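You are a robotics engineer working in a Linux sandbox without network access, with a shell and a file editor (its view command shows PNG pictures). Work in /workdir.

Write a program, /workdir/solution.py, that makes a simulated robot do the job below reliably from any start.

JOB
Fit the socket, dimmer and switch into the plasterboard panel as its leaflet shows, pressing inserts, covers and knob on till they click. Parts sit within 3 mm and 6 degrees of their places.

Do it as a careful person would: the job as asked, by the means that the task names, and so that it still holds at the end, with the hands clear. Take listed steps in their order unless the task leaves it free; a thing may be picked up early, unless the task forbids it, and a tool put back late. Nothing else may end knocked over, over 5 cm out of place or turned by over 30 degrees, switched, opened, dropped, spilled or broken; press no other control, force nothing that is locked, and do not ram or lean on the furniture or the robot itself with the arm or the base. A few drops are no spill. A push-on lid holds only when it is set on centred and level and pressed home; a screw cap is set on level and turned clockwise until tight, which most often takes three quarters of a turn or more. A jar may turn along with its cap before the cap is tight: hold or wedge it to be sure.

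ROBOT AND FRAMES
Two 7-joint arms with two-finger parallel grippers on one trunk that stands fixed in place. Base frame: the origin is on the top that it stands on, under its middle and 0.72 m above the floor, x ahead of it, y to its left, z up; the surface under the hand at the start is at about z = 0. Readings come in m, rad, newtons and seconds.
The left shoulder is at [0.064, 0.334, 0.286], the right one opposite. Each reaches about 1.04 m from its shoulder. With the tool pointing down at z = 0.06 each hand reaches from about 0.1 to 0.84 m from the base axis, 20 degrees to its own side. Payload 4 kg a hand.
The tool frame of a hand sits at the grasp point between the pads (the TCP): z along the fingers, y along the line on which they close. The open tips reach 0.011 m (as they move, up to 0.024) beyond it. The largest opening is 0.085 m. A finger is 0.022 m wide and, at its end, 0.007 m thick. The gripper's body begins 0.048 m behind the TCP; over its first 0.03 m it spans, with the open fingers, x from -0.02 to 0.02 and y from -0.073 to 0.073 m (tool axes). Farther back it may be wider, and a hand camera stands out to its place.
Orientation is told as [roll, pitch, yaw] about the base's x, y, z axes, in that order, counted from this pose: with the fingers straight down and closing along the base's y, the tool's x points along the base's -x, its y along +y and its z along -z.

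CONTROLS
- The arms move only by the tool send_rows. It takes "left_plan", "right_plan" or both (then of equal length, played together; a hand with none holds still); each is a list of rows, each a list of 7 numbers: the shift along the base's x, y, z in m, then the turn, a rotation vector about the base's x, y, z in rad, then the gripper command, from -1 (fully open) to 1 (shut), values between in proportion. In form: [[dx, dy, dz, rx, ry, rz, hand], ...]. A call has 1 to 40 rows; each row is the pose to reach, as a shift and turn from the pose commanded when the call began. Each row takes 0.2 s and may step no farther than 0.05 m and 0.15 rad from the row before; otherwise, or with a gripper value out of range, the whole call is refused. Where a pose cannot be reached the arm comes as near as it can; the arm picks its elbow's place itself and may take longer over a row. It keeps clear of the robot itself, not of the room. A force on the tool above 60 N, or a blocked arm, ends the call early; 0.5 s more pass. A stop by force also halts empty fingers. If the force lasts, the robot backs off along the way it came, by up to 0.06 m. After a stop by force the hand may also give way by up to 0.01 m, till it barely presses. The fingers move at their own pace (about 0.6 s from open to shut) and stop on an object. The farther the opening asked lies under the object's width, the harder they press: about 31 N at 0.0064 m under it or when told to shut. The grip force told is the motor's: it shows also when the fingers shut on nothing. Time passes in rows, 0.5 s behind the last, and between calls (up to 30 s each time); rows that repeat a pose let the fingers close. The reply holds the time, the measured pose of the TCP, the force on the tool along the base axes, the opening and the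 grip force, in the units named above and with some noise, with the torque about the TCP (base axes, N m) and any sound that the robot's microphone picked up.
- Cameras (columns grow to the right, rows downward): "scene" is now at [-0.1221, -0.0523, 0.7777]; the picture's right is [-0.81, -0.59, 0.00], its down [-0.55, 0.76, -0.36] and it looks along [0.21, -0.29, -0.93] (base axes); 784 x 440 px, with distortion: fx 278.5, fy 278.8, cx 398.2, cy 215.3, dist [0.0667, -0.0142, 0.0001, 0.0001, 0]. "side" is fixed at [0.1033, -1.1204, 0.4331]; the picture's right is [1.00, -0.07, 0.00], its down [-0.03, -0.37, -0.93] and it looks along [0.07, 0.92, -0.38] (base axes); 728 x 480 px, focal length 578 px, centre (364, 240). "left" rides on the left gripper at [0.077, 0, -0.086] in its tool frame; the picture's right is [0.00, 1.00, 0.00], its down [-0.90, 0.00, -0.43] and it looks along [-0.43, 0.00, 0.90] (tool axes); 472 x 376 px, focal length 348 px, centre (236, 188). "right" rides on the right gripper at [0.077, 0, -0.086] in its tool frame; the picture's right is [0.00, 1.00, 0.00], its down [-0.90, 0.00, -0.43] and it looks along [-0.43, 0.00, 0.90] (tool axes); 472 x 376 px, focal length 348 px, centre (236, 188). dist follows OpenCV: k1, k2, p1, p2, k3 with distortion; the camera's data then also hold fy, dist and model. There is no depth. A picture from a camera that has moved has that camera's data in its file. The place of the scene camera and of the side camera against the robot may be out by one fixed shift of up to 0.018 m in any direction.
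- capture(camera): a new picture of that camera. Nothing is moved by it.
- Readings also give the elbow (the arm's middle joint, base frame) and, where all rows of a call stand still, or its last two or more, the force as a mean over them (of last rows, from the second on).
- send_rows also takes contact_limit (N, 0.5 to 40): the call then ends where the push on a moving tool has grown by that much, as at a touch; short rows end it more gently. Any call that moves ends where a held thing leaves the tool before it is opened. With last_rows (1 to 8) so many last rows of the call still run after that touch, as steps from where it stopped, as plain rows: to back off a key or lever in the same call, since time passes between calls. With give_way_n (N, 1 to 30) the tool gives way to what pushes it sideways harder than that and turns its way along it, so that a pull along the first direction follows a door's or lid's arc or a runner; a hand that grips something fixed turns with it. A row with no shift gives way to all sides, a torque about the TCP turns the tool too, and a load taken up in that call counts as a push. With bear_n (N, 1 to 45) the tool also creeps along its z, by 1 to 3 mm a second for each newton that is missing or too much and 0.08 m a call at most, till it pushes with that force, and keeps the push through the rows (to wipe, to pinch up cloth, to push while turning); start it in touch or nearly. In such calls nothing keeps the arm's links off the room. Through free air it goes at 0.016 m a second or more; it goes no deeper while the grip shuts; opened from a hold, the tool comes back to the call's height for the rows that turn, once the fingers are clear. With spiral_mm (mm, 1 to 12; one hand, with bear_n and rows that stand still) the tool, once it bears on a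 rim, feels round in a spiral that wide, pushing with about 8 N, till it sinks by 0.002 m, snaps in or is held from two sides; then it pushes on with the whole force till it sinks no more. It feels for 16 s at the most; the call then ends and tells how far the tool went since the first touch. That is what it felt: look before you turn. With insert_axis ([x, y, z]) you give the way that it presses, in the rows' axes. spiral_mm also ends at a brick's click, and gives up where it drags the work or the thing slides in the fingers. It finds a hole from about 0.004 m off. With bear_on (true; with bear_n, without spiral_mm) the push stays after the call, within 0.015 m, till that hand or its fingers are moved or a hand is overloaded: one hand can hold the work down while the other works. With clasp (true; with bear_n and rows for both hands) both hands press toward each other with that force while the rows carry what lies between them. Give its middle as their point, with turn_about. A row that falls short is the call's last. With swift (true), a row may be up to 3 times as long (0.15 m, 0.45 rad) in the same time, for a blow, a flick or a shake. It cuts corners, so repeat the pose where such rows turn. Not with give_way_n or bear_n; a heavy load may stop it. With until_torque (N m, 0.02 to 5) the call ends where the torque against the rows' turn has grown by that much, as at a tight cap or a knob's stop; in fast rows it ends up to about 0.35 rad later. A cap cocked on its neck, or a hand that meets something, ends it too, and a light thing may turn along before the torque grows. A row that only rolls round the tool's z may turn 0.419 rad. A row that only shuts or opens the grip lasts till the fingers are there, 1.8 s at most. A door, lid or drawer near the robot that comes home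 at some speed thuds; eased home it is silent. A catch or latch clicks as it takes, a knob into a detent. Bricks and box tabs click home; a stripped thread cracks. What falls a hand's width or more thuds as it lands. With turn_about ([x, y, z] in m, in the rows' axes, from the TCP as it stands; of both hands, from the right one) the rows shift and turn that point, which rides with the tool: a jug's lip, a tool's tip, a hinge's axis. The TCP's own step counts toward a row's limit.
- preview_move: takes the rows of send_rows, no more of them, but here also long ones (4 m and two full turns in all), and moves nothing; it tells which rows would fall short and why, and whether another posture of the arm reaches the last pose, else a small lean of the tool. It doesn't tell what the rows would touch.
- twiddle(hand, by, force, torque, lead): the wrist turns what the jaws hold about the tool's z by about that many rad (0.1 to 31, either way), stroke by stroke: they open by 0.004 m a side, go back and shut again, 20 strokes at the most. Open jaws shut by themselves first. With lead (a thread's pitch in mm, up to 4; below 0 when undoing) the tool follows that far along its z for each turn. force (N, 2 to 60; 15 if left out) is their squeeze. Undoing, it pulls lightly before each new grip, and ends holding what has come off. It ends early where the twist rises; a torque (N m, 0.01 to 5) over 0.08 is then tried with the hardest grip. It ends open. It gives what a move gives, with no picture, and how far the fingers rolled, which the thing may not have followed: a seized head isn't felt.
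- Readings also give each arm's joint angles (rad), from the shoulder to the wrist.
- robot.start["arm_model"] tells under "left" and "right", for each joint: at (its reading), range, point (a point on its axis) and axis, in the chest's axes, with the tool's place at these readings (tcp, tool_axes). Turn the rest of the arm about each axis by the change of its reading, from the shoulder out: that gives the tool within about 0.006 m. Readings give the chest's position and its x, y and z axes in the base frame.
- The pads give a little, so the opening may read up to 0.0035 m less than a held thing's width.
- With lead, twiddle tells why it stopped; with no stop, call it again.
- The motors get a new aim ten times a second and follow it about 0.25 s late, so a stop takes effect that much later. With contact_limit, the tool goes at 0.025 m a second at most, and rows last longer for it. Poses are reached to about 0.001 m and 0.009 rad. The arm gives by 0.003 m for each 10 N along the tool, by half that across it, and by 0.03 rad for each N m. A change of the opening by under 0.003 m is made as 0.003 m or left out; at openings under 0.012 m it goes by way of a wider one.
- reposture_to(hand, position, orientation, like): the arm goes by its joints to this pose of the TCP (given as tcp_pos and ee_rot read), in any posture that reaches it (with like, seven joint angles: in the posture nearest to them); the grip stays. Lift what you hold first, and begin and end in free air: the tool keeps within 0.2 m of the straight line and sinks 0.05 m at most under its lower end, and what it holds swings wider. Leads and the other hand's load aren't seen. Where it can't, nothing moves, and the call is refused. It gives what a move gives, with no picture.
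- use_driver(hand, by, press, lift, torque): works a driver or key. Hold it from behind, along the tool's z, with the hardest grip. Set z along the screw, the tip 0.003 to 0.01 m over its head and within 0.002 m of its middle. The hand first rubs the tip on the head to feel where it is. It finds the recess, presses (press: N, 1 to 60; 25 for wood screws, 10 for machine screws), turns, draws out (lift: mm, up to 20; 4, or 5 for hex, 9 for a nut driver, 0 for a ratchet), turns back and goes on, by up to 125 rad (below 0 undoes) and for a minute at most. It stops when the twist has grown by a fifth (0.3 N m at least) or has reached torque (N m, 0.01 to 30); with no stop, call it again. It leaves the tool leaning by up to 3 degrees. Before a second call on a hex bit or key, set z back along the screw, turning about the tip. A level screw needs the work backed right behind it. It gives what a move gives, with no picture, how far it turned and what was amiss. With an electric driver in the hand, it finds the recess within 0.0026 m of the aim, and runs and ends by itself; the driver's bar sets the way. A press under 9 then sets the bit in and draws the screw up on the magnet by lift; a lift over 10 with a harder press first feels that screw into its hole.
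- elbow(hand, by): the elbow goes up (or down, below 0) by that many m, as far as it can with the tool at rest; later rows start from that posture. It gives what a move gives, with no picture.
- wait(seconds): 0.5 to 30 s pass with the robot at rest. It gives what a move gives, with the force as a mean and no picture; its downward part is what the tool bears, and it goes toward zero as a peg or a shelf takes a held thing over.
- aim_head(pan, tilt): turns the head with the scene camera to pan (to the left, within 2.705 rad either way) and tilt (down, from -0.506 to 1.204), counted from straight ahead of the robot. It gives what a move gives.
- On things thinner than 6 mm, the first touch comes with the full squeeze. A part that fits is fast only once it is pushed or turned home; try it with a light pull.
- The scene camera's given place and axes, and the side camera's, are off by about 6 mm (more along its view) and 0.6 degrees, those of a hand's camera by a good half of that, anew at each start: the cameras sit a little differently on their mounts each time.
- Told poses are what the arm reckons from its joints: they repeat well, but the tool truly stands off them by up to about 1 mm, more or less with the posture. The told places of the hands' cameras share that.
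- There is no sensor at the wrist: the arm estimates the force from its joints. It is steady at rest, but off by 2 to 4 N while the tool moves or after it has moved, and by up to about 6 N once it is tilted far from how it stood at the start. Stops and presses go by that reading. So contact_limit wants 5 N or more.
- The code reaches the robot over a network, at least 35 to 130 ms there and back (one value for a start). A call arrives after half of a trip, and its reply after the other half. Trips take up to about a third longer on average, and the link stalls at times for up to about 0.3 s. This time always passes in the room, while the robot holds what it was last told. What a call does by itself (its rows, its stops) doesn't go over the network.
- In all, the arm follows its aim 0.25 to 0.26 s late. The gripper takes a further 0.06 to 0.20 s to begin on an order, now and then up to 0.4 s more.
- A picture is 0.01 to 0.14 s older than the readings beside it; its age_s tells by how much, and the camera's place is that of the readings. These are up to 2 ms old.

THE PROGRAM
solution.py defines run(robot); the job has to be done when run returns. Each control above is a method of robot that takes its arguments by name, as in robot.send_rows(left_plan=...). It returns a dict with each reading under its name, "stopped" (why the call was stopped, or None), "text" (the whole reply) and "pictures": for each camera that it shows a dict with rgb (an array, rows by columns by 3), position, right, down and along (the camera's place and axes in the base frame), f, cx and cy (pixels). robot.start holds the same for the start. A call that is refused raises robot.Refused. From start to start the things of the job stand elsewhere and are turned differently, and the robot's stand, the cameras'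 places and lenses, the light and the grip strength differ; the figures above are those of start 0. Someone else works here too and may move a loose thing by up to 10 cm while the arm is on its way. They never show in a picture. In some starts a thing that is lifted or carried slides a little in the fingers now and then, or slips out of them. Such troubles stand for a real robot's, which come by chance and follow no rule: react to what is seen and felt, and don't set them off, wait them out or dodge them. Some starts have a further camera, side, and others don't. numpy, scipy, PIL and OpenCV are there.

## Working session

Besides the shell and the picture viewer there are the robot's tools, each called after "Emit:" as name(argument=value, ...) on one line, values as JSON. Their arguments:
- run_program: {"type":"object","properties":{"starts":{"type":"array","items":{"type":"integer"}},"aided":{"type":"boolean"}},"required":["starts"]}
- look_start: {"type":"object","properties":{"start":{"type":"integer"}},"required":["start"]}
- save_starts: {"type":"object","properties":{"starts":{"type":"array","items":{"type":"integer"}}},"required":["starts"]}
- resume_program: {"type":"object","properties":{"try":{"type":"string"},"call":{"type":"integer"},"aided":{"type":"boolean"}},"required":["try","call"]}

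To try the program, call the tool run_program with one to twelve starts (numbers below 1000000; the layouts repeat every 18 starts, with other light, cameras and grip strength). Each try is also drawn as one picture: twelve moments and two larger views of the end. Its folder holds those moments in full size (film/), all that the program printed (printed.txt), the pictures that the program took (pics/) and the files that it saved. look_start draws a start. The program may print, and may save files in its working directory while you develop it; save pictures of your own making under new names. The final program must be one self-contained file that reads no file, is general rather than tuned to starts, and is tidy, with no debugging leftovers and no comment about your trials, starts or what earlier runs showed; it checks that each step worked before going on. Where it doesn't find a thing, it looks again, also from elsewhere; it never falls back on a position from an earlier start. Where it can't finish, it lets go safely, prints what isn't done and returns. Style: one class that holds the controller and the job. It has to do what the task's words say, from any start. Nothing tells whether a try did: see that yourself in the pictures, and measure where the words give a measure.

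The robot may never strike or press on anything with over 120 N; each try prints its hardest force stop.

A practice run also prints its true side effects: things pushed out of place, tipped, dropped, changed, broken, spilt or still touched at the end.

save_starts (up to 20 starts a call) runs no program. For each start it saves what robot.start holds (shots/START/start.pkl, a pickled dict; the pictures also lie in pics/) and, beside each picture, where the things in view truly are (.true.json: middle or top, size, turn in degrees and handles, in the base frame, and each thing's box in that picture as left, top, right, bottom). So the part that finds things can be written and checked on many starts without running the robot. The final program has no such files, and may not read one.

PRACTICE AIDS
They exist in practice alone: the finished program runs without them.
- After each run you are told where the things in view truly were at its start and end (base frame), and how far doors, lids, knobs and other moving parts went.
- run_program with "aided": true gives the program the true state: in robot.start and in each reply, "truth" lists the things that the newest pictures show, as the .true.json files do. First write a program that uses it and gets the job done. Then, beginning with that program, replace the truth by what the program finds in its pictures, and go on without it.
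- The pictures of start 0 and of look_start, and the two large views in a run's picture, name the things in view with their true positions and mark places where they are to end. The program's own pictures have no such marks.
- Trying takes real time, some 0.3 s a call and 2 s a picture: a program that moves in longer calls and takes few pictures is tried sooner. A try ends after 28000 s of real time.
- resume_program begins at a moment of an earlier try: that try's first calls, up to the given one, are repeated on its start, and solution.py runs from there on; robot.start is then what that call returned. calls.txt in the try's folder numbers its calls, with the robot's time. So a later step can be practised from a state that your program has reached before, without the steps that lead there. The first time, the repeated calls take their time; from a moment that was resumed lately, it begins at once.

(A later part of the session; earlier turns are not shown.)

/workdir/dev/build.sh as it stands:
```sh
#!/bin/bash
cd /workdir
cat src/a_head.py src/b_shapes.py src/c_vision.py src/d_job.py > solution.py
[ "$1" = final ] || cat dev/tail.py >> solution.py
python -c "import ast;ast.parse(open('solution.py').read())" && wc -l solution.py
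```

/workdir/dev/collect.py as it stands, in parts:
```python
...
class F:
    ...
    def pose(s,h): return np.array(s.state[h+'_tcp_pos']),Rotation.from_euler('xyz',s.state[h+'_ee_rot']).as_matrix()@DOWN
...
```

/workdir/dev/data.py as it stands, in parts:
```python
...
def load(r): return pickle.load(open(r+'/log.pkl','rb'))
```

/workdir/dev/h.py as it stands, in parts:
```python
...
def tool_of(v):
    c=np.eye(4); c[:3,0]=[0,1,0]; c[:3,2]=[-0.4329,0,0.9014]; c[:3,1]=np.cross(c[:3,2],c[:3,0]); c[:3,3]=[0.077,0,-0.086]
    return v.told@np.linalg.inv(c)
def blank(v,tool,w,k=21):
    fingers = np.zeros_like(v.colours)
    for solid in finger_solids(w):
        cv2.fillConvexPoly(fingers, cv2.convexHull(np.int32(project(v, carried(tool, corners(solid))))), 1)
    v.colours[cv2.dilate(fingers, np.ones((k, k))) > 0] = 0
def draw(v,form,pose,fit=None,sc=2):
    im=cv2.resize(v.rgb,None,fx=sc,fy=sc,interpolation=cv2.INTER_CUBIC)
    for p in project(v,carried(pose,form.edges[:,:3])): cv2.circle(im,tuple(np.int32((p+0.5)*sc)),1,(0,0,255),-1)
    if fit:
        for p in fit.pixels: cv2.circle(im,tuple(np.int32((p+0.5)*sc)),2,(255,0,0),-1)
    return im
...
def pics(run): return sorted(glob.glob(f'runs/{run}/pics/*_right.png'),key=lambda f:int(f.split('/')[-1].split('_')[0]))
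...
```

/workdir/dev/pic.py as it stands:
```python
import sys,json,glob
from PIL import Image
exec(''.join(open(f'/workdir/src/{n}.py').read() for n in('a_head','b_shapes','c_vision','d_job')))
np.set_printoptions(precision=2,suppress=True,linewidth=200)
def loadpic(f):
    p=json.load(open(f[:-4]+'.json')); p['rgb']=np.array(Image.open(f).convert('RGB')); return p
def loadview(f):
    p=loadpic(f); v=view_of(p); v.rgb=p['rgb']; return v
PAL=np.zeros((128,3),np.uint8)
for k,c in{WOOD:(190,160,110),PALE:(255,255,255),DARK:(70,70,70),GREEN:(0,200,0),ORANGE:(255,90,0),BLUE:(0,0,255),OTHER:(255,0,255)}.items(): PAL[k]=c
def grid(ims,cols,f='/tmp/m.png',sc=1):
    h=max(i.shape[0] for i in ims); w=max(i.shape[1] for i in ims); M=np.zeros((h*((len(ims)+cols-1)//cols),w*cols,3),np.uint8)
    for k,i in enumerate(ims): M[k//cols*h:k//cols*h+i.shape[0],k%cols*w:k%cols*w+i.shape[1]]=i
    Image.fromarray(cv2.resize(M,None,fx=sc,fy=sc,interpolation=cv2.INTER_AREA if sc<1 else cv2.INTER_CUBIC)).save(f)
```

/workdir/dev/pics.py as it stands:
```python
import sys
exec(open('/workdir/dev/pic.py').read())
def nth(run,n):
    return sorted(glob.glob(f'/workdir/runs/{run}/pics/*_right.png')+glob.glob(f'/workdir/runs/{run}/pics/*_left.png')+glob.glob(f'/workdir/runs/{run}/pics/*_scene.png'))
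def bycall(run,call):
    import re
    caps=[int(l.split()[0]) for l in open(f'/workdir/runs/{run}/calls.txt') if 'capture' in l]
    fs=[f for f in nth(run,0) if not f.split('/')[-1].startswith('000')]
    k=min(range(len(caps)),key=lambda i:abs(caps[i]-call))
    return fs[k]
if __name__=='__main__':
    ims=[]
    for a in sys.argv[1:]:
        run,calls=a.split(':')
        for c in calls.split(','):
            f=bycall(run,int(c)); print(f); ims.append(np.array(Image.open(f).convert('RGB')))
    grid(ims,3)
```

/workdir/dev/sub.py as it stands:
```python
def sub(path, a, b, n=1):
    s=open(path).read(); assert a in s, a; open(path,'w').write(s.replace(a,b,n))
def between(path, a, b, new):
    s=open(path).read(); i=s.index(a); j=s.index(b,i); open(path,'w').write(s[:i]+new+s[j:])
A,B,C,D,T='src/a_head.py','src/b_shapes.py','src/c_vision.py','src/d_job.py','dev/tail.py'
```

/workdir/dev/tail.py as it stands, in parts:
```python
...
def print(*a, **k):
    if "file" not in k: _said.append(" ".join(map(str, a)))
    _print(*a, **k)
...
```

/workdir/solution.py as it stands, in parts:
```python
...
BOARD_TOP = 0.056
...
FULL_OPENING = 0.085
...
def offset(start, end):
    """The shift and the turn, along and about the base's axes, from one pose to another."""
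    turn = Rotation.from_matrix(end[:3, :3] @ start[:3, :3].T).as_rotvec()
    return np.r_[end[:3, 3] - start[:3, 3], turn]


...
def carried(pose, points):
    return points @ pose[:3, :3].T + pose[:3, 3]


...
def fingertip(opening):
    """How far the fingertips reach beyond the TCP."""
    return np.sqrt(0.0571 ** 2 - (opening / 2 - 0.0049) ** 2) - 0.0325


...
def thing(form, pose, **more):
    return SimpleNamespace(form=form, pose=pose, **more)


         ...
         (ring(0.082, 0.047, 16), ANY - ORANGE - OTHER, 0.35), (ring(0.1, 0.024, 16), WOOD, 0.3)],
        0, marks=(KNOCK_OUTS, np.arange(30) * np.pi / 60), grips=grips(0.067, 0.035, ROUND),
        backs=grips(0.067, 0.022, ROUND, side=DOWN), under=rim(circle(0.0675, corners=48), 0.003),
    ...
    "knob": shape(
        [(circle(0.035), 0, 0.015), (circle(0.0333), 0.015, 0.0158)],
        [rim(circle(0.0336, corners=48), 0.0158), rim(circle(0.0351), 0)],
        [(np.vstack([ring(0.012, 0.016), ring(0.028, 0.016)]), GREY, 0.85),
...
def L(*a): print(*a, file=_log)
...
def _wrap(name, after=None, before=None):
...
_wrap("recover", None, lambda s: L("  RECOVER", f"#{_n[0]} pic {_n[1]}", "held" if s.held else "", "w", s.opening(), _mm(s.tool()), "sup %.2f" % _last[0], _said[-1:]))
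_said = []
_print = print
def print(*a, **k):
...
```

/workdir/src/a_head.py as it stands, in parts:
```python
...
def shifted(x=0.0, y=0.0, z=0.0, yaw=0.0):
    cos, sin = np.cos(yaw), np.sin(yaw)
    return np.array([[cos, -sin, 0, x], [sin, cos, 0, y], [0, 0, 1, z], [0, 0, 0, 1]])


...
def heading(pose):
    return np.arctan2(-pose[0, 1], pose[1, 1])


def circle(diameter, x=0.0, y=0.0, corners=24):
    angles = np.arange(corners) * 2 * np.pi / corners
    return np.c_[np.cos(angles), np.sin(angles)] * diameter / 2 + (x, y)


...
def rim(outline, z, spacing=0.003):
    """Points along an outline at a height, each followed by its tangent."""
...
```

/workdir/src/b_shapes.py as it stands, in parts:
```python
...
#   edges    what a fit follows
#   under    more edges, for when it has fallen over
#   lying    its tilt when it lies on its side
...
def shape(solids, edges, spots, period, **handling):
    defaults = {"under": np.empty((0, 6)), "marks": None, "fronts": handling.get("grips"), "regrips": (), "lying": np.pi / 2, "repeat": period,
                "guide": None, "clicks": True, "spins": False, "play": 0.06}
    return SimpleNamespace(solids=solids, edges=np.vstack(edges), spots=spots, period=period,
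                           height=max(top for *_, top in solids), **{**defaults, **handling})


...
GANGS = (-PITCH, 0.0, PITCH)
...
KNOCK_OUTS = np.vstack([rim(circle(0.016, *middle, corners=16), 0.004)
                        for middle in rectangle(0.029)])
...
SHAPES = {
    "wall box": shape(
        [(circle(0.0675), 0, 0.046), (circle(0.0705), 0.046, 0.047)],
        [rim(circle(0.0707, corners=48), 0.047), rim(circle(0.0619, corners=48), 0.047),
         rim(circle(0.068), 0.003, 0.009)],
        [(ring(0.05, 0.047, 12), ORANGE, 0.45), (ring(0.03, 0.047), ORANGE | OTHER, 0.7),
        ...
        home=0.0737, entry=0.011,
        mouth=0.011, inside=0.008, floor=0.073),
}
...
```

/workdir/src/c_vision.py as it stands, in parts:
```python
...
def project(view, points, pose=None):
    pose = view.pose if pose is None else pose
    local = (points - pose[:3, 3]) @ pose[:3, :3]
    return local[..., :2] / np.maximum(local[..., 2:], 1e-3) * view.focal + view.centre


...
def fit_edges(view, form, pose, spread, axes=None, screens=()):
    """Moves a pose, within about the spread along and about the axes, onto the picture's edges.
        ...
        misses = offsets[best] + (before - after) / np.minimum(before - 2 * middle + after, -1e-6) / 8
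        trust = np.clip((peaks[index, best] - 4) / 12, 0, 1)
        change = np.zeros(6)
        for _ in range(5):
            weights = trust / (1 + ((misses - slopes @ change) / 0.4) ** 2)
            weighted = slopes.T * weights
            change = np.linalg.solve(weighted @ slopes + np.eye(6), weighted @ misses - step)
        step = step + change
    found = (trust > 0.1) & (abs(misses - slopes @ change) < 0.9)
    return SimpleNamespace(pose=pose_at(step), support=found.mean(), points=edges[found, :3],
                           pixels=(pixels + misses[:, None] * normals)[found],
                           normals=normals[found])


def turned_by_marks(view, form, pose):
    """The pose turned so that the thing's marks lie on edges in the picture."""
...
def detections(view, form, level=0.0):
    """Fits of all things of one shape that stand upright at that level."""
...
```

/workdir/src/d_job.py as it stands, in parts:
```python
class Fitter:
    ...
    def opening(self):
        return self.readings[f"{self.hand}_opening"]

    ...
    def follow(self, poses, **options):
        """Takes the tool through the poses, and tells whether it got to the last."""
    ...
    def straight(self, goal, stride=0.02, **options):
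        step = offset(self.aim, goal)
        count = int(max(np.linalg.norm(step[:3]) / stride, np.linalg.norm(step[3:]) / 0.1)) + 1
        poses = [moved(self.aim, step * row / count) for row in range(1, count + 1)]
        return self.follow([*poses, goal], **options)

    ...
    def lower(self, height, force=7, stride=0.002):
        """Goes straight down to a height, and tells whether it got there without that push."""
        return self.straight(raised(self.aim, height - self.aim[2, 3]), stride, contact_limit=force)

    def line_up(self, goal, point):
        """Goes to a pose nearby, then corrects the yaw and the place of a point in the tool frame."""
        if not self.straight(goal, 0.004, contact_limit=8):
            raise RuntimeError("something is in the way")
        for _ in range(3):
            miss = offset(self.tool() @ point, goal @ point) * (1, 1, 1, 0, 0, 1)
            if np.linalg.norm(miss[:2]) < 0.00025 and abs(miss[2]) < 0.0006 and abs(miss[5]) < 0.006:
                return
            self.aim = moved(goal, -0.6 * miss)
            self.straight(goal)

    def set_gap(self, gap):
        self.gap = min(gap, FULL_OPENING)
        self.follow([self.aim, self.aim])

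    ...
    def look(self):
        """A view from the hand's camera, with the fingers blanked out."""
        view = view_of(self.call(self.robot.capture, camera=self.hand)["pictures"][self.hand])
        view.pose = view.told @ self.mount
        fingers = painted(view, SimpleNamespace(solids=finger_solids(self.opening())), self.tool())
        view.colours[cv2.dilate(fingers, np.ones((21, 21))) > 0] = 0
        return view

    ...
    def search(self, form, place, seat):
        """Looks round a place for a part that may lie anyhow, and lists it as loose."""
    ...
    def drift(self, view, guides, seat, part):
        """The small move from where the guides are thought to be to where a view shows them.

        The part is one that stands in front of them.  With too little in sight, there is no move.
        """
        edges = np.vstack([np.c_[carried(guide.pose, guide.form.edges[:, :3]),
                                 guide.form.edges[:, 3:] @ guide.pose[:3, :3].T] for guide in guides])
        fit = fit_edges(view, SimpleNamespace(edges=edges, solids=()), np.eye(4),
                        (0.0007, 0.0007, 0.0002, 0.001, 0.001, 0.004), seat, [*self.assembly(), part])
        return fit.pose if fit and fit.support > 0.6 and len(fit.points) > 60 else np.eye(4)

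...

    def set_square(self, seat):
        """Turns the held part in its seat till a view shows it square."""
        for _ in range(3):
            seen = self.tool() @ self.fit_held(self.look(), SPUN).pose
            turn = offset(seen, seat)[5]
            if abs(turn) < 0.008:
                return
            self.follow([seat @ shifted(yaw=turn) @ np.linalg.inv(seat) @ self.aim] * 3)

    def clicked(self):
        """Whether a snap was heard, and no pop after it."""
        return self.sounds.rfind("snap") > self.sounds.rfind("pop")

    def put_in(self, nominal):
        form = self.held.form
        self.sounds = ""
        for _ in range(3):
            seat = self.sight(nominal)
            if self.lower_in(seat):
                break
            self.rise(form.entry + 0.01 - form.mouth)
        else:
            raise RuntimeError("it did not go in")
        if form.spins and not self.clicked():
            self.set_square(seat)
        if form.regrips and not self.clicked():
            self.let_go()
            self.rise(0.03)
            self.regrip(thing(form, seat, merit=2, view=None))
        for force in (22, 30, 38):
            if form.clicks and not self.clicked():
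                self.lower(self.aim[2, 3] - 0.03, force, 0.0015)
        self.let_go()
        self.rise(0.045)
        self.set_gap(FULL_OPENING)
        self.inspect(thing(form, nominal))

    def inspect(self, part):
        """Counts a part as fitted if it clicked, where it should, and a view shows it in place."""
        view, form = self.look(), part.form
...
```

```bash
cd /workdir && cat > dev/boxturn.py <<'E'
import sys,re
exec(open('/workdir/dev/h.py').read())
exec(open('/workdir/dev/pics.py').read().split("if __name__")[0])
form=SHAPES['wall box']; form.marks=(KNOCK_OUTS,np.arange(-45,45)*np.pi/180)
for run in sys.argv[1:]:
    st=pickle.load(open(f'runs/{run}/state.pkl','rb'))
    lines=open(f'runs/{run}/log.txt').read().split('\n'); out=[]
    for i,l in enumerate(lines):
        if l.startswith("== start ('wall box'"): g=int(l[-2])
        if l.startswith("== start ('socket"): break
        if 'plan wall' in l: turn=re.search(r'turn (\S+)',l)[1]
        if l.startswith('  held'): c=int(re.search(r'#(\d+)',lines[i-1])[1])+1
        if l.startswith("== ('wall box'"):
            e=int(l.split('#')[1]); r=[]
            for call,z in((c,0.064),(e,0)):
                v=loadview(bycall(run,call)); v.pose=v.told@st['mount']
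                p=st['panel']@shifted(GANGS[g],0,form.home+z)
                f=fit_edges(v,form,p,(0.002,0.002,0.002,0.01,0.01,1e-4))
                r.append(round(np.degrees(heading(turned_by_marks(v,form,f.pose)))))
            out.append((g,turn,*r))
    print(run,out)
E
python dev/boxturn.py $(cd runs; ls -d 030_*)
```

```text
030_start36 [(0, '-135', -89, -89), (1, '90', -92, -92), (2, '180', -90, -95)]
030_start37 [(0, '-135', -94, -93), (1, '158', -91, -90), (2, '90', -90, -89)]
030_start38 [(0, '-135', -89, -89), (1, '112', -83, -91), (2, '-135', -81, -95)]
030_start39 [(0, '-158', -90, -90), (1, '-158', -86, -83), (2, '180', -90, -89)]
030_start40 [(0, '-135', -91, -91), (1, '-158', -93, -93), (2, '90', -79, -90)]
030_start41 [(0, '-135', -89, -97), (1, '112', -85, -91), (2, '180', -92, -92)]
030_start42 [(0, '135', -90, -90), (1, '112', -82, -87), (2, '112', -85, -82)]
030_start43 [(0, '-135', -90, -89), (1, '-158', -83, -90), (2, '45', -134, -89)]
030_start44 [(0, '-158', -91, -88), (1, '112', -85, -91), (2, '-158', -89, -89)]
```

```bash
cd /workdir && sed -n "/start ('frame/,/start ('socket cover/p" runs/030_start37/log.txt | cut -c1-170; sed -n "/start ('knob/,\$p" runs/030_start41/log.txt | grep -v "travel\|infeas" | cut -c1-190; grep -h -A7 "start ('knob" runs/030*/log.txt | grep measure | awk '{print $NF}' | sort | tr '\n' ' '
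```

```text
== start ('frame', 1)
  plan frame [ 430.1 -256.8   -0. ] 98.0 cost 0.57 turn 180 lean -0.28 final
  travel #206 [ 427.2 -235.7   80.2] -82.0 [0.4, 0.47, 0.09, 1.24, -0.28, -0.0] j [ 0.3  0.6 -0.2  2.   0.5  0.7  0.8]
  plan frame [ 430.1 -256.6   -0. ] 97.9 cost 0.27 turn 180 lean -0.28 final
  measure True [ 0.  -0.2  0. ] [ 0. -0. -0.] sup 0.96
  measure True [ 0.1  0.3 -0.1] [ 0. -0. -0.] sup 0.95
  travel #221 [ 260.  -276.3  121.7] -90.0 [0.24, 0.61, 0.13, 0.96, -0.28, 0.0] j [ 0.4  0.2 -0.2  2.4  0.4  0.7  0.6]
  held  [-0.1 -0.5 -1.3] [-13.  -1.   7.] sup 0.95 top 0.12
  drift 7 [ 0.2 -0.1  0.2] [-0. -0. -1.] sup 0.93 n 348
   #223 t=361 {'contact_limit': 8} z=83.7 tip=69.1 F [0.2, 0.1, -1.5] w 0.0808 the force on the tool changed by as much 
  RECOVER #223 pic 50 held w 0.0808 [ 260.4 -276.6   83.7] -90.6 sup 0.93 ['frame: something is in the way']
  travel #225 [434.1 -82.8  49. ] -90.6 [0.5, 0.72, 0.06, 0.84, -0.27, -0.0] j [ 0.6  0.8 -0.2  1.7  0.4  0.9  0.5]
   #226 t=370 {'contact_limit': 7} z=25.5 tip=10.8 F [0.1, 0.5, 1.6] w 0.0808 the force on the tool changed by as much 
  travel #229 [ 340.6 -522.   326.3] 145.6 [0.34, -0.6, 0.35, 0.0, 0.0, 0.0] j [-0.3  0.1  0.4  1.7 -0.   1.3  0. ]
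  plan frame [433.9 -86.4   0. ] 89.8 cost 0.55 turn 180 lean -0.28 final
  travel #231 [434.  -65.1  80.2] -90.2 [0.51, 0.75, 0.09, 0.82, -0.28, 0.0] j [ 0.6  0.8 -0.3  1.6  0.4  1.1  0.5]
  plan frame [434.2 -86.4  -0.1] 89.2 cost 0.25 turn 180 lean -0.28 final
  measure True [0.  0.1 0. ] [-0. -0. -0.] sup 0.98
  measure True [0.2 0.1 0.2] [ 0. -1. -0.] sup 0.94
  travel #243 [ 260.  -276.3  121.7] -90.0 [0.24, 0.61, 0.13, 0.96, -0.28, 0.0] j [ 0.4  0.2 -0.3  2.4  0.5  0.7  0.5]
  held  [-0.4 -0.5 -0.9] [ 2. -1.  5.] sup 0.94 top 0.12
  drift 7 [-0.1 -0.3  0.1] [-0. -0. -1.] sup 0.93 n 350
   #249 t=412 {'contact_limit': 7} z=74.2 tip=59.5 F [0.0, 0.8, 2.1] w 0.0812 the force on the tool changed by as much 
  lower_in True [-0.2  0.3 -0.4] [-1. -0.  4.]
  drift 7 [ 0.1 -0.4  0. ] [ 0.  0. -1.] sup 0.92 n 354
  inspect [0.1 0.2 0. ] [ 1. -1.  2.] sup 1.00 n 256
== ('frame', 1) True t=416 #253
== start ('socket cover', 0)
== start ('knob', 1)
  plan knob [ 384.6 -594.2    0. ] -0.0 cost 0.21 turn 135 lean -0.14 final
  plan knob [ 384.7 -594.2    0. ] 0.0 cost -0.09 turn 135 lean -0.14 final
  measure True [ 0.3 -0.3 -0. ] [-0.  0. -0.] sup 0.72
  measure True [-0.4  0.1 -0. ] [-0.  0.  0.] sup 0.61
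   #426 t=696 {} z=120.4 tip=94.7 F [0.6, 1.5, -1.2] w 0.0 the held thing left the tool; the comman 
  RECOVER #426 pic 87  w 0.0 [ 367.8 -397.2  120.4] 168.8 sup 0.61 ['knob: it slipped out of the fingers']
  SEARCH knob [ 367.8 -397.2    0. ] #430-446 [] merits [(0, 0.0), (0, 0.0), (-45, 0.0), (-47, 0.0), (-48, 0.0)]
  SEARCH knob [ 259.6 -280.     0. ] #446-462 [] merits [(0, 0.0), (0, 0.0), (-46, 3.0), (-60, 0.1), (-62, 0.1)]
  UNWIND [-1.7  0.3 -1.3  1.7  0.3  1.4 -0.3]
  SEARCH knob [ 479.6 -280.     0. ] #462-479 [] merits [(0, 0.0), (0, 0.0), (-56, 0.1), (-75, 0.0), (-77, 0.0)]
  SEARCH knob [ 396.8 -108.     0. ] #479-482 [] merits []
  SEARCH knob [210.6 -65.6   0. ] #482-485 [] merits []
  SEARCH knob [  61.4 -184.6    0. ] #485-502 [] merits [(0, 0.0), (0, 0.0), (-364, 2.5), (-440, 0.5), (-492, 1.9)]
  SEARCH knob [  61.4 -375.5    0. ] #502-502 [] merits []
  SEARCH knob [ 210.6 -494.5    0. ] #502-518 [] merits [(0, 0.0), (0, 0.0), (-26, 0.1), (-30, 0.1), (-31, 0.1)]
  SEARCH knob [ 396.8 -452.     0. ] #518-534 [] merits [(0, 0.0), (0, 0.0), (-11, 0.0), (-22, 0.1), (-30, 0.0)]
  SEARCH knob [ 679.6 -280.     0. ] #534-534 [] merits []
  SEARCH knob [599.4 -33.2   0. ] #534-537 [] merits []
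  SEARCH knob [389.4 119.4   0. ] #537-540 [] merits []
  SEARCH knob [129.8 119.4   0. ] #540-543 [] merits []
  SEARCH knob [-80.2 -33.2   0. ] #543-543 [] merits []
  SEARCH knob [-160.4 -280.     0. ] #543-543 [] merits []
  SEARCH knob [ -80.2 -526.9    0. ] #543-543 [] merits []
  SEARCH knob [ 129.8 -679.5    0. ] #543-547 [] merits []
  UNWIND [-1.7  0.3 -1.3  1.7  0.3  1.4 -0.3]
  SEARCH knob [ 389.4 -679.5    0. ] #547-564 [] merits [(0, 0.0), (0, 0.0), (-10, 3.0), (-20, 0.0), (-22, 0.1)]
  SEARCH knob [ 599.4 -526.9    0. ] #564-580 [('[ 385.7 -450.    -1.8] 157.7', 'tilt 0.03')] merits [(14, 0.0), (0, 0.0), (0, 0.0), (-7, 0.0), (-10, 0.0)]
  plan knob [ 385.7 -450.    -1.8] 157.7 cost 0.21 turn -0 lean -0.14 final
  plan knob [ 385.1 -450.1   -0. ] -0.0 cost -0.09 turn 158 lean -0.14 final
  measure True [ 0.4 -0.3  0. ] [-0.  0. -0.] sup 0.62
  measure False [0. 0. 0.] [0. 0. 0.] sup 0.54
  RECOVER #594 pic 136  w 0.0533 [ 388.3 -451.4   29.4] 157.5 sup 0.54 ['knob: it was not between the fingers']
  SEARCH knob [ 385.5 -450.3    0. ] #598-614 [('[ 385.9 -449.7   -1.1] 0.0', 'tilt 0.05')] merits [(52, 0.1), (52, 0.0), (45, 0.1), (41, 0.1), (40, 0.0)]
  plan knob [ 385.9 -449.7   -1.1] 0.0 cost 0.21 turn 180 lean -0.14 final
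  measure True [-1.2 -0.4 -0.1] [-0. -0. -0.] sup 0.85
  plan knob [ 384.7 -450.1   -1.2] 0.0 cost -0.09 turn 180 lean -0.14 final
  measure True [-0.2 -0.1 -0. ] [-0.  0. -0.] sup 0.79
  measure True [-0.2 -0.1  0. ] [-0.  0.  0.] sup 0.57
  held  [0.3 0.3 0.6] [-7. 14. -0.] sup 0.97 top 0.13
  drift 11 [-0.6 -0.3 -0.1] [ 0.  0. -1.] sup 0.78 n 360
   #631 t=1146 {'contact_limit': 7} z=103.9 tip=79.5 F [1.7, 0.1, 2.0] w 0.0348 the force on the tool changed by as much 
  lower_in True [ 0.6 -0.2  1.3] [-0. -3. -0.]
   #632 t=1149 {'contact_limit': 22} z=97.6 tip=73.2 F [1.7, 1.3, 0.1] w 0.0348 the force on the tool changed by as much snap
  drift 11 [-0.6 -0.2 -0.1] [ 0.  0. -0.] sup 0.89 n 542
  inspect [-0.4 -0.1  0.4] [ -4. -17.  -0.] sup 0.88 n 63
== ('knob', 1) True t=1153 #636
0.58 0.60 0.61 0.61 0.63 0.63 0.64 0.64 0.67 0.69 0.71 0.71 0.72 0.72 0.72 0.72 0.74 0.74 0.81 0.89 0.93 
```

```bash
cd /workdir && python dev/pics.py 030_start41:432,435,438,441,444,521,524,527,594
```

```text
/workdir/runs/030_start41/pics/477_right.png
/workdir/runs/030_start41/pics/480_right.png
/workdir/runs/030_start41/pics/483_right.png
/workdir/runs/030_start41/pics/486_right.png
/workdir/runs/030_start41/pics/489_right.png
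/workdir/runs/030_start41/pics/570_right.png
/workdir/runs/030_start41/pics/573_right.png
/workdir/runs/030_start41/pics/576_right.png
/workdir/runs/030_start41/pics/645_right.png
```

View /tmp/m.png

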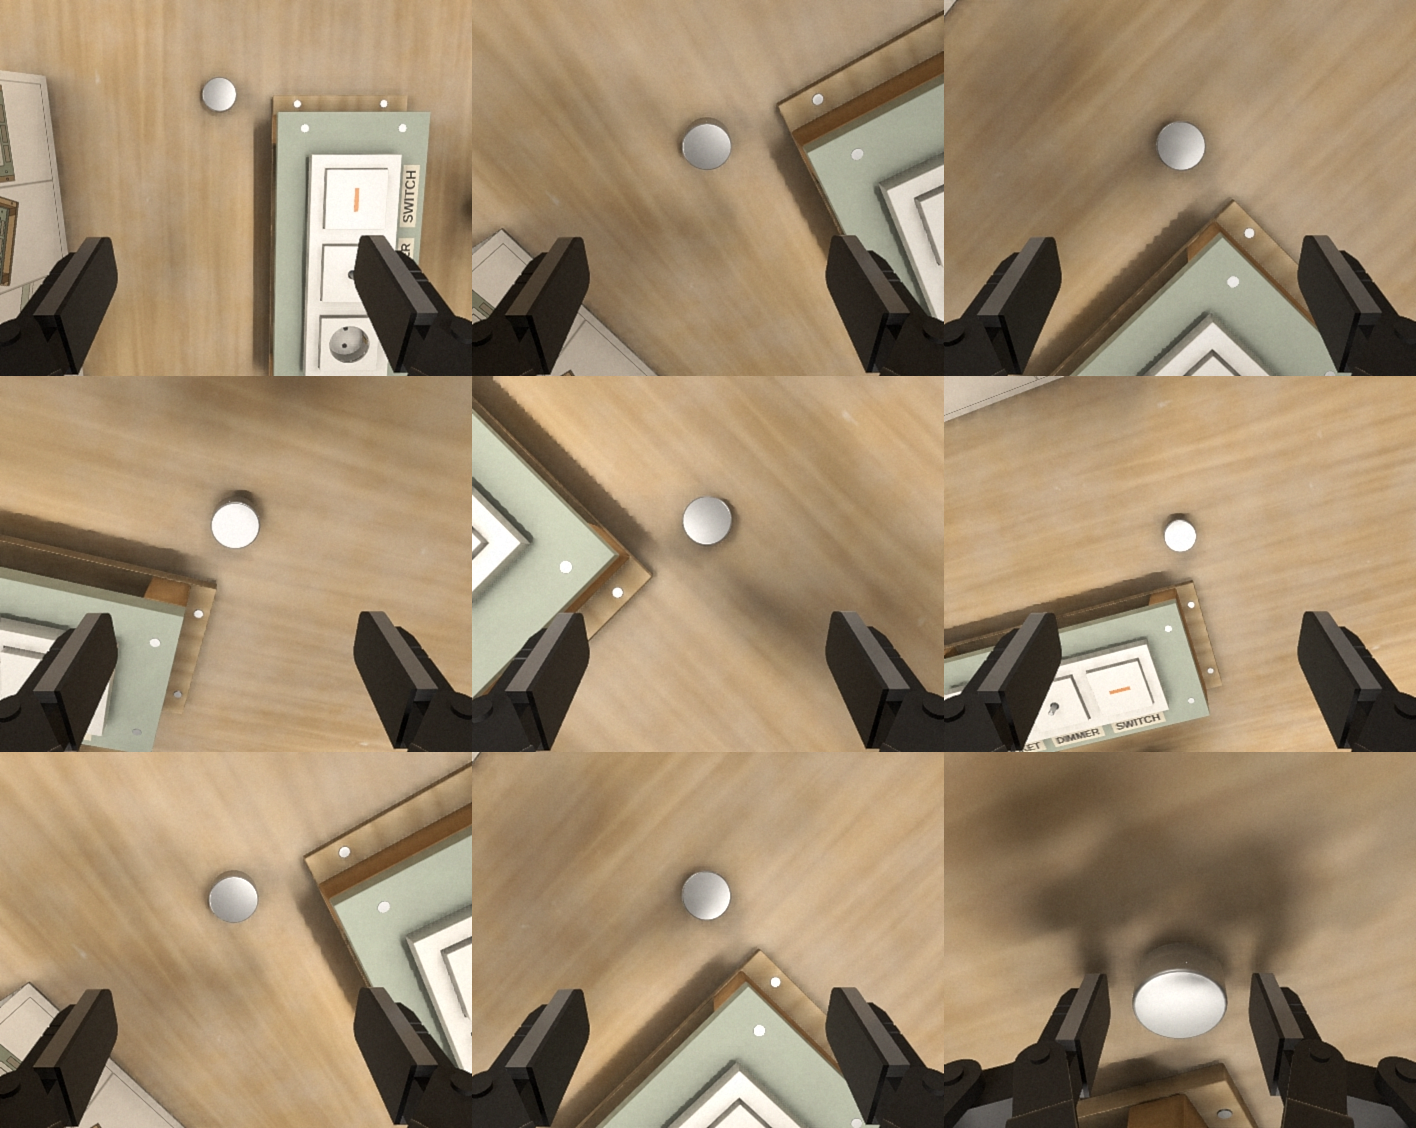

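```bash
cd /workdir && cat > dev/knob.py <<'E'
import sys,re
exec(open('/workdir/dev/h.py').read())
exec(open('/workdir/dev/pics.py').read().split("if __name__")[0])
data=[]
for run in sorted(glob.glob('runs/030_*')+glob.glob('runs/024_*')):
    run=run[5:]
    st=pickle.load(open(f'runs/{run}/state.pkl','rb'))
    txt=open(f'runs/{run}/log.txt').read()
    if "start ('knob'" not in txt: continue
    txt=txt.split("start ('knob'")[1]
    xy=np.array(re.search(r'plan knob \[([^\]]*)\]',txt)[1].split(),float)/1000
    c=int(re.search(r'travel #(\d+)',txt)[1])
    caps=[int(l.split()[0]) for l in open(f'runs/{run}/calls.txt') if 'capture' in l]
    cs=[(k,xy,w) for k,w in zip([k for k in caps if k>c][:3],(0.085,0.053,0.053))]
    if run.endswith('41'): cs+=[(k,np.array([.385,-.45,0]),0.085) for k in(432,435,438,441,444,521)]
    for k,p,w in cs:
        v=loadview(bycall(run,k)); v.pose=v.told@st['mount']; blank(v,tool_of(v),w); data.append((run,k,v,shifted(*p[:2])))
pickle.dump(data,open('/tmp/knob.pkl','wb'))
print(len(data))
form=SHAPES['knob']; ims=[]
for run,k,v,p in data[:6]+data[-22:]:
    f=fit_edges(v,form,p,(0.002,0.002,0.0003,0.002,0.002,1e-4))
    im=draw(v,form,f.pose,f,3); c=np.int32(project(v,f.pose[:3,3]+(0,0,0.008))); c=np.clip(c,60,[412,316])
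    im=np.ascontiguousarray(im[(c[1]-60)*3:(c[1]+60)*3,(c[0]-60)*3:(c[0]+60)*3]); cv2.putText(im,'%.2f %d'%(f.support,len(detections(v,form))),(5,25),0,0.8,(255,255,0),2); ims.append(im)
grid(ims[::2][:12],4)
E
python dev/knob.py
```

```text
54
```

View /tmp/m.png

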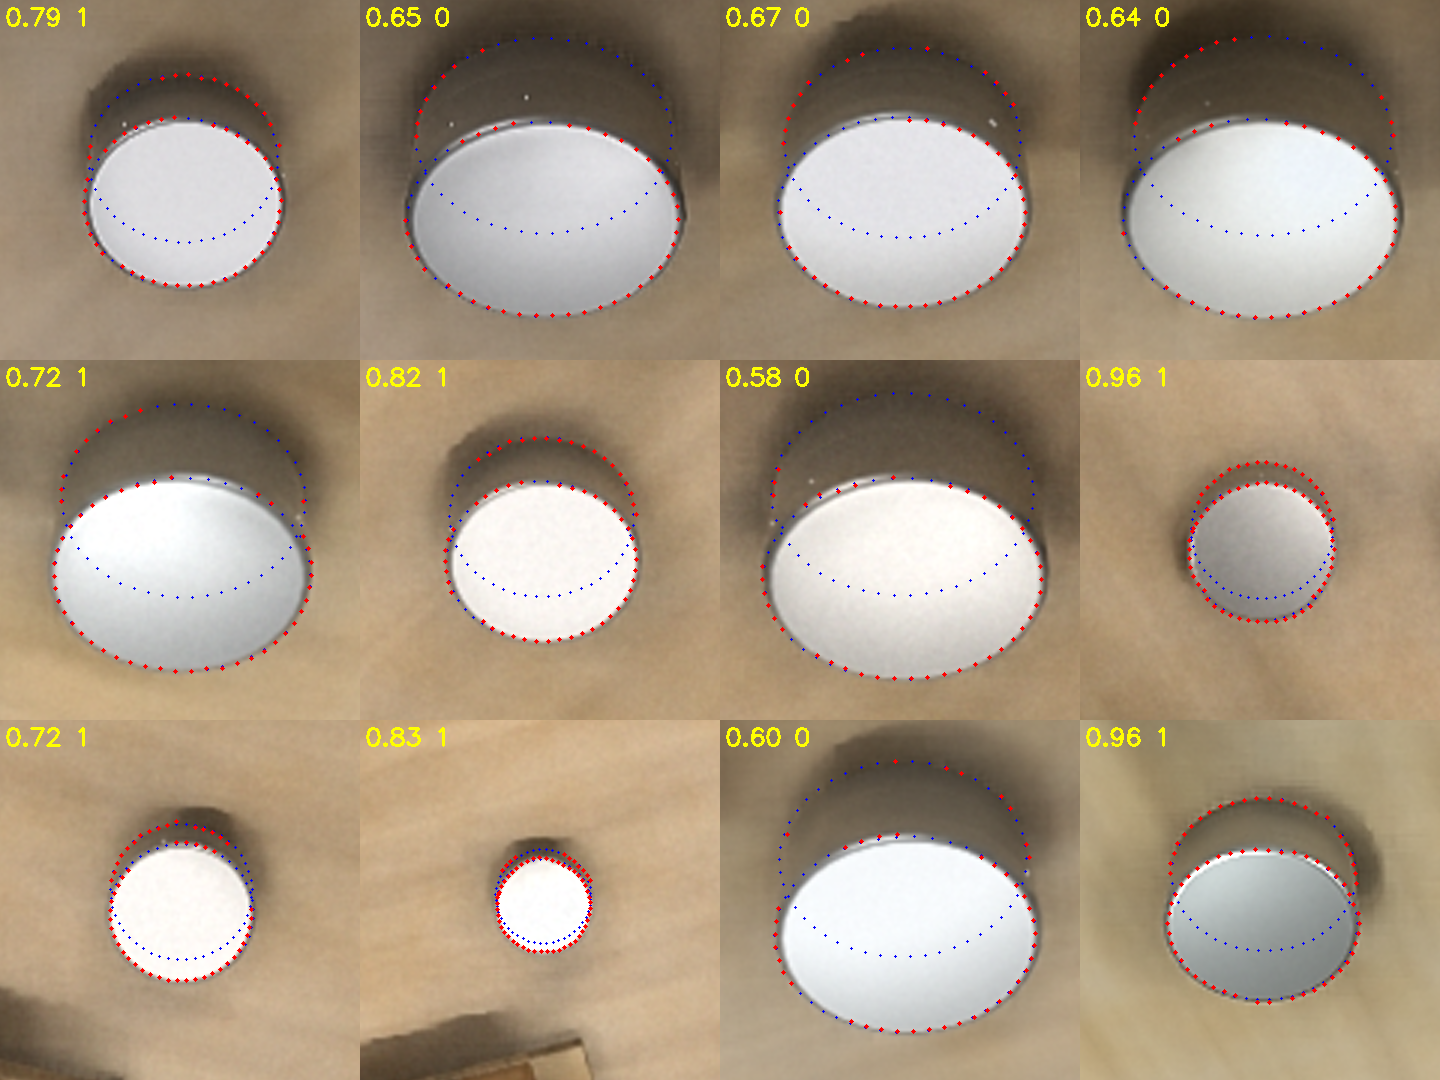

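```bash
cd /workdir && cat > dev/knob2.py <<'E'
exec(open('/workdir/dev/h.py').read())
data=pickle.load(open('/tmp/knob.pkl','rb'))
form=SHAPES['knob']
for d,z in((0.0336,0.0158),(0.0326,0.016),(0.033,0.016),(0.0332,0.016),(0.0334,0.016),(0.0338,0.016),(0.0342,0.0158)):
    form.edges=np.vstack([rim(circle(d,corners=48),z),rim(circle(0.036,corners=10),0,0.02)])
    form.solids=[(circle(0.035),0,0.015),(circle(d-0.0003),0.015,z)]
    fs=[fit_edges(v,form,p,(0.002,0.002,0.0003,0.002,0.002,1e-4)) for run,k,v,p in data]
    s=np.array([f.support for f in fs]); e=np.array([f.pose[:3,3]-p[:3,3] for f,(*_,p) in zip(fs,data)])*1000
    print(d,z,'mean %.2f'%s.mean(),np.sort(s)[:6],e.mean(0),e.std(0))
E
python dev/knob2.py
```

```text
0.0336 0.0158 mean 0.80 [0.64 0.64 0.65 0.67 0.68 0.69] [-0.19  0.08 -0.01] [0.62 0.42 0.09]
0.0326 0.016 mean 0.88 [0.58 0.58 0.66 0.69 0.71 0.71] [-0.16 -0.01  0.08] [0.4  0.39 0.07]
0.033 0.016 mean 0.88 [0.5  0.65 0.66 0.66 0.69 0.73] [-0.26  0.05 -0.06] [0.43 0.41 0.12]
0.0332 0.016 mean 0.85 [0.63 0.66 0.67 0.69 0.7  0.73] [-0.26  0.05 -0.06] [0.4  0.38 0.12]
0.0334 0.016 mean 0.81 [0.52 0.64 0.66 0.67 0.68 0.68] [-0.16  0.04 -0.03] [0.49 0.39 0.1 ]
0.0338 0.016 mean 0.81 [0.58 0.6  0.64 0.68 0.68 0.68] [ 0.1   0.09 -0.01] [0.57 0.39 0.07]
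0.0342 0.0158 mean 0.77 [0.58 0.58 0.63 0.63 0.64 0.65] [ 0.02  0.09 -0.07] [0.58 0.49 0.07]
```

```bash
cd /workdir && cat > /tmp/e.py <<'E'
exec(open('dev/sub.py').read())
sub(C,"""    found = (trust > 0.1) & (abs(misses - slopes @ change) < 0.9)
""","""    slack = form.chamfer * view.focal[0] / np.linalg.norm(points - view.pose[:3, 3], axis=1)
    found = (trust > 0.1) & (abs(misses - slopes @ change) < 0.9 + slack)
""")
sub(B,'''"spins": False, "play": 0.06}''','''"spins": False, "play": 0.06, "chamfer": 0.0}''')
sub(B,"#   under    more edges","#   chamfer  how far beside them the edges may show\n#   under    more edges")
sub(D,"SimpleNamespace(edges=edges, solids=())","SimpleNamespace(edges=edges, solids=(), chamfer=0)")
sub(B,"mouth=0.011, inside=0.008, floor=0.073)","mouth=0.011, inside=0.008, floor=0.073, chamfer=0.0005)")
E
python /tmp/e.py; python dev/knob2.py
```

```text
0.0336 0.0158 mean 0.95 [0.83 0.85 0.85 0.85 0.89 0.9 ] [-0.19  0.08 -0.01] [0.62 0.42 0.09]
0.0326 0.016 mean 0.95 [0.75 0.83 0.83 0.85 0.87 0.92] [-0.16 -0.01  0.08] [0.4  0.39 0.07]
0.033 0.016 mean 0.96 [0.87 0.92 0.92 0.92 0.92 0.92] [-0.26  0.05 -0.06] [0.43 0.41 0.12]
0.0332 0.016 mean 0.97 [0.92 0.92 0.92 0.92 0.94 0.94] [-0.26  0.05 -0.06] [0.4  0.38 0.12]
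0.0334 0.016 mean 0.96 [0.85 0.92 0.92 0.92 0.92 0.92] [-0.16  0.04 -0.03] [0.49 0.39 0.1 ]
0.0338 0.016 mean 0.93 [0.7  0.77 0.85 0.87 0.87 0.87] [ 0.1   0.09 -0.01] [0.57 0.39 0.07]
0.0342 0.0158 mean 0.93 [0.81 0.83 0.83 0.85 0.85 0.87] [ 0.02  0.09 -0.07] [0.58 0.49 0.07]
```

```bash
cd /workdir && cat > /tmp/e.py <<'E'
exec(open('dev/sub.py').read())
sub(B,"""[(circle(0.035), 0, 0.015), (circle(0.0333), 0.015, 0.0158)],
        [rim(circle(0.0336, corners=48), 0.0158), rim(circle(0.0351), 0)],""",
"""[(circle(0.035), 0, 0.015), (circle(0.0329), 0.015, 0.016)],
        [rim(circle(0.0332, corners=48), 0.016), rim(circle(0.036, corners=10), 0, 0.02)],""")
sub(B,"marks=(KNOCK_OUTS, np.arange(30) * np.pi / 60)","marks=(KNOCK_OUTS, np.arange(-30, 30) * np.pi / 120)")
sub(D,"""        if not self.straight(goal, 0.004, contact_limit=8):
""","""        if not any(self.straight(goal, 0.004, contact_limit=8) for _ in range(2)):
""")
sub(D,'''    def clicked(self):
''','''    def turn_box(self, box):
        """Turns a wall box in its hole, with the fingers spread inside it, till it shows square."""
        above = self.aim
        for _ in range(3):
            turn = offset(turned_by_marks(self.look(), box.form, box.pose), box.pose)[5]
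            if abs(turn) < 0.04:
                return
            self.set_gap(0.03)
            tips = carried(self.aim, np.array([0, 0, fingertip(0.045)]))
            if self.lower(self.aim[2, 3] - tips[2] + BOARD_TOP - 0.01, stride=0.004):
                self.set_gap(0.05)
                self.turn_round(box.pose, turn)
                self.set_gap(0.03)
            self.straight(above, 0.01)
            self.set_gap(FULL_OPENING)

    def clicked(self):
''')
sub(D,'''    def set_square(self, seat):
''','''    def turn_round(self, axes, turn):
        self.straight(axes @ shifted(yaw=turn) @ np.linalg.inv(axes) @ self.aim)

    def set_square(self, seat):
''')
sub(D,"""            self.follow([seat @ shifted(yaw=turn) @ np.linalg.inv(seat) @ self.aim] * 3)
""","""            self.turn_round(seat, turn)
""")
sub(D,"""        self.set_gap(FULL_OPENING)
        self.inspect(thing(form, nominal))
""","""        self.set_gap(FULL_OPENING)
        if form is SHAPES["wall box"]:
            self.turn_box(thing(form, nominal))
        self.inspect(thing(form, nominal))
""")
sub(T,"_said = []\n",'''_wrap("turn_round", lambda s, r, pre, a, t: L("  TURN %.1f" % np.degrees(t), "w", s.opening(), s.readings[s.hand + "_ft_force"], s.readings[s.hand + "_finger_force"]))\n_said = []\n''')
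E
python /tmp/e.py; grep -n "def turn_round" -A3 src/d_job.py; dev/build.sh; cat >> solution.py <<'E'
STEPS = STEPS[:3]
E
```

```text
612:    def turn_round(self, axes, turn):
613-        self.straight(axes @ shifted(yaw=turn) @ np.linalg.inv(axes) @ self.aim)
614-
615-    def set_square(self, seat):
1501 solution.py
```

Emit:
run_program(starts=[39,41,42,38])

```text
start 39: the program ran to its end; ended at 1138 s after 478 calls; force stops 0; side effects: none; picture: runs/031_start39/film.png
truly, at the start (base frame, m): wall box middle [0.142, -0.029, 0.024], turned -87.0 degrees; wall box middle [0.25, -0.056, 0.024], turned -80.0 degrees; wall box middle [0.429, -0.077, 0.024], turned -74.0 degrees; triple frame middle [0.416, -0.281, 0.006], turned -96.0 degrees; socket insert middle [0.433, -0.464, 0.02], turned -91.0 degrees; dimmer insert middle [0.217, -0.481, 0.028], turned -65.0 degrees; switch insert middle [0.331, -0.526, 0.02], turned -79.0 degrees; socket cover middle [0.197, 0.076, 0.007], turned -96.0 degrees; dimmer cover middle [0.138, -0.598, 0.007], turned -91.0 degrees; switch rocker middle [0.314, 0.064, 0.007], turned -118.0 degrees; dimmer knob middle [0.416, -0.568, 0.008], turned -115.0 degrees; panel leaflet middle [0.624, -0.385, 0.133], turned -93.0 degrees; worn stator middle [0.34, 0.155, 0.05], turned -90.0 degrees; wing nut middle [0.43, 0.17, 0.012], turned -120.0 degrees; new stator middle [0.24, 0.16, 0.05], turned -90.0 degrees
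truly, at the end (base frame, m): wall box middle [0.142, -0.029, 0.024], turned -87.0 degrees; wall box middle [0.31, -0.044, 0.024], turned -84.0 degrees; wall box middle [0.26, -0.208, 0.034], turned -61.0 degrees; triple frame middle [0.416, -0.281, 0.006], turned -96.0 degrees; socket insert middle [0.433, -0.464, 0.02], turned -91.0 degrees; dimmer insert middle [0.217, -0.481, 0.028], turned -65.0 degrees; switch insert middle [0.331, -0.526, 0.02], turned -79.0 degrees; socket cover middle [0.197, 0.076, 0.007], turned -96.0 degrees; dimmer cover middle [0.138, -0.598, 0.007], turned -91.0 degrees; switch rocker middle [0.314, 0.064, 0.007], turned -118.0 degrees; dimmer knob middle [0.416, -0.568, 0.008], turned -115.0 degrees; scrap tray middle [0.275, 0.545, 0.018], turned -90.0 degrees; outlet flange middle [0.405, 0.375, 0.027], turned -87.0 degrees; panel leaflet middle [0.624, -0.385, 0.133], turned -93.0 degrees; pump leaflet middle [0.649, 0.335, 0.133], turned -90.0 degrees; wing nut middle [0.43, 0.245, 0.012], turned -70.0 degrees
wall box: it slipped out of the fingers
wall box: it did not go in
wall box: it did not go in
wall box: it did not go in
wall box: it did not go in
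wall box: it did not go in
wall box: it did not go in
wall box: it slipped out of the fingers
wall box: it did not go in
Not fitted: wall box, wall box, wall box

start 41: the program ran to its end; ended at 245 s after 151 calls; force stops 0; side effects: none; picture: runs/031_start41/film.png
truly, at the start (base frame, m): wall box middle [0.137, -0.076, 0.024], turned -67.0 degrees; wall box middle [0.286, -0.037, 0.024], turned -103.0 degrees; wall box middle [0.475, -0.162, 0.024], turned -83.0 degrees; triple frame middle [0.372, -0.255, 0.006], turned -91.0 degrees; socket insert middle [0.443, -0.448, 0.02], turned -94.0 degrees; dimmer insert middle [0.2, -0.519, 0.028], turned -102.0 degrees; switch insert middle [0.316, -0.475, 0.02], turned -75.0 degrees; socket cover middle [0.156, 0.09, 0.007], turned -56.0 degrees; dimmer cover middle [0.245, -0.615, 0.007], turned -56.0 degrees; switch rocker middle [0.383, 0.005, 0.007], turned -95.0 degrees; dimmer knob middle [0.385, -0.595, 0.008], turned -96.0 degrees; panel leaflet middle [0.654, -0.256, 0.133], turned -87.0 degrees; worn stator middle [0.34, 0.155, 0.05], turned -90.0 degrees; wing nut middle [0.43, 0.17, 0.012], turned -120.0 degrees; new stator middle [0.24, 0.16, 0.05], turned -90.0 degrees
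truly, at the end (base frame, m): wall box middle [0.26, -0.209, 0.034], turned -91.0 degrees; wall box middle [0.26, -0.279, 0.034], turned -89.0 degrees; wall box middle [0.26, -0.351, 0.034], turned -91.0 degrees; triple frame middle [0.372, -0.255, 0.006], turned -91.0 degrees; socket insert middle [0.443, -0.448, 0.02], turned -94.0 degrees; dimmer insert middle [0.2, -0.519, 0.028], turned -102.0 degrees; switch insert middle [0.316, -0.475, 0.02], turned -75.0 degrees; socket cover middle [0.156, 0.09, 0.007], turned -56.0 degrees; dimmer cover middle [0.245, -0.615, 0.007], turned -56.0 degrees; switch rocker middle [0.383, 0.005, 0.007], turned -95.0 degrees; dimmer knob middle [0.385, -0.595, 0.008], turned -96.0 degrees; scrap tray middle [0.275, 0.545, 0.018], turned -90.0 degrees; outlet flange middle [0.405, 0.375, 0.027], turned -87.0 degrees; pump leaflet middle [0.649, 0.335, 0.133], turned -90.0 degrees; wing nut middle [0.43, 0.245, 0.012], turned -70.0 degrees

start 42: the program ran to its end; ended at 197 s after 123 calls; force stops 0; side effects: none; picture: runs/031_start42/film.png
truly, at the start (base frame, m): wall box middle [0.102, -0.103, 0.024], turned -100.0 degrees; wall box middle [0.241, -0.052, 0.024], turned -104.0 degrees; wall box middle [0.465, -0.031, 0.024], turned -129.0 degrees; triple frame middle [0.425, -0.243, 0.006], turned -86.0 degrees; socket insert middle [0.404, -0.492, 0.02], turned -108.0 degrees; switch insert middle [0.283, -0.513, 0.02], turned -113.0 degrees; socket cover middle [0.118, 0.009, 0.007], turned -104.0 degrees; dimmer cover middle [0.293, -0.646, 0.007], turned -98.0 degrees; switch rocker middle [0.367, 0.049, 0.007], turned -80.0 degrees; dimmer knob middle [0.412, -0.617, 0.008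], turned -86.0 degrees; panel leaflet middle [0.614, -0.32, 0.133], turned -96.0 degrees; wing nut middle [0.43, 0.17, 0.012], turned -120.0 degrees; worn stator middle [0.34, 0.155, 0.05], turned -90.0 degrees; wing nut middle [0.43, 0.245, 0.012], turned -70.0 degrees; new stator middle [0.24, 0.16, 0.05], turned -90.0 degrees; pump leaflet middle [0.649, 0.335, 0.133], turned -90.0 degrees
truly, at the end (base frame, m): wall box middle [0.261, -0.35, 0.034], turned -88.0 degrees; wall box middle [0.26, -0.209, 0.034], turned -91.0 degrees; wall box middle [0.26, -0.279, 0.034], turned -91.0 degrees; triple frame middle [0.425, -0.243, 0.006], turned -86.0 degrees; socket insert middle [0.404, -0.492, 0.02], turned -108.0 degrees; dimmer insert middle [0.128, -0.524, 0.028], turned -120.0 degrees; switch insert middle [0.283, -0.513, 0.02], turned -113.0 degrees; socket cover middle [0.118, 0.009, 0.007], turned -104.0 degrees; dimmer cover middle [0.293, -0.646, 0.007], turned -98.0 degrees; switch rocker middle [0.367, 0.049, 0.007], turned -80.0 degrees; dimmer knob middle [0.412, -0.617, 0.008], turned -86.0 degrees; outlet flange middle [0.405, 0.375, 0.027], turned -87.0 degrees; panel leaflet middle [0.614, -0.32, 0.133], turned -96.0 degrees; pump leaflet middle [0.649, 0.335, 0.133], turned -90.0 degrees; wing nut middle [0.43, 0.245, 0.012], turned -70.0 degrees

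start 38: the program ran to its end; ended at 212 s after 134 calls; force stops 0; side effects: none; picture: runs/031_start38/film.png
truly, at the start (base frame, m): wall box middle [0.148, -0.066, 0.024], turned -122.0 degrees; wall box middle [0.318, -0.076, 0.024], turned -90.0 degrees; wall box middle [0.458, -0.045, 0.024], turned -82.0 degrees; triple frame middle [0.424, -0.291, 0.006], turned -94.0 degrees; socket insert middle [0.378, -0.472, 0.02], turned -118.0 degrees; dimmer insert middle [0.181, -0.51, 0.028], turned -94.0 degrees; switch insert middle [0.276, -0.482, 0.02], turned -94.0 degrees; socket cover middle [0.153, 0.079, 0.007], turned -100.0 degrees; dimmer cover middle [0.149, -0.601, 0.007], turned -91.0 degrees; switch rocker middle [0.348, 0.022, 0.007], turned -99.0 degrees; dimmer knob middle [0.34, -0.607, 0.008], turned -58.0 degrees; wing nut middle [0.43, 0.17, 0.012], turned -120.0 degrees; worn stator middle [0.34, 0.155, 0.05], turned -90.0 degrees; panel leaflet middle [0.606, -0.352, 0.133], turned -93.0 degrees; wing nut middle [0.43, 0.245, 0.012], turned -70.0 degrees; new stator middle [0.24, 0.16, 0.05], turned -90.0 degrees
truly, at the end (base frame, m): wall box middle [0.26, -0.281, 0.034], turned -91.0 degrees; wall box middle [0.26, -0.35, 0.034], turned -98.0 degrees; wall box middle [0.26, -0.209, 0.034], turned -93.0 degrees; triple frame middle [0.424, -0.291, 0.006], turned -94.0 degrees; socket insert middle [0.378, -0.472, 0.02], turned -118.0 degrees; dimmer insert middle [0.181, -0.51, 0.028], turned -94.0 degrees; switch insert middle [0.276, -0.482, 0.02], turned -94.0 degrees; socket cover middle [0.153, 0.079, 0.007], turned -100.0 degrees; dimmer cover middle [0.149, -0.601, 0.007], turned -91.0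 degrees; switch rocker middle [0.348, 0.022, 0.007], turned -99.0 degrees; dimmer knob middle [0.34, -0.607, 0.008], turned -58.0 degrees; scrap tray middle [0.275, 0.545, 0.018], turned -90.0 degrees; outlet flange middle [0.405, 0.375, 0.027], turned -87.0 degrees; panel leaflet middle [0.606, -0.352, 0.133], turned -93.0 degrees; pump leaflet middle [0.649, 0.335, 0.133], turned -90.0 degrees; wing nut middle [0.43, 0.245, 0.012], turned -70.0 degrees
```

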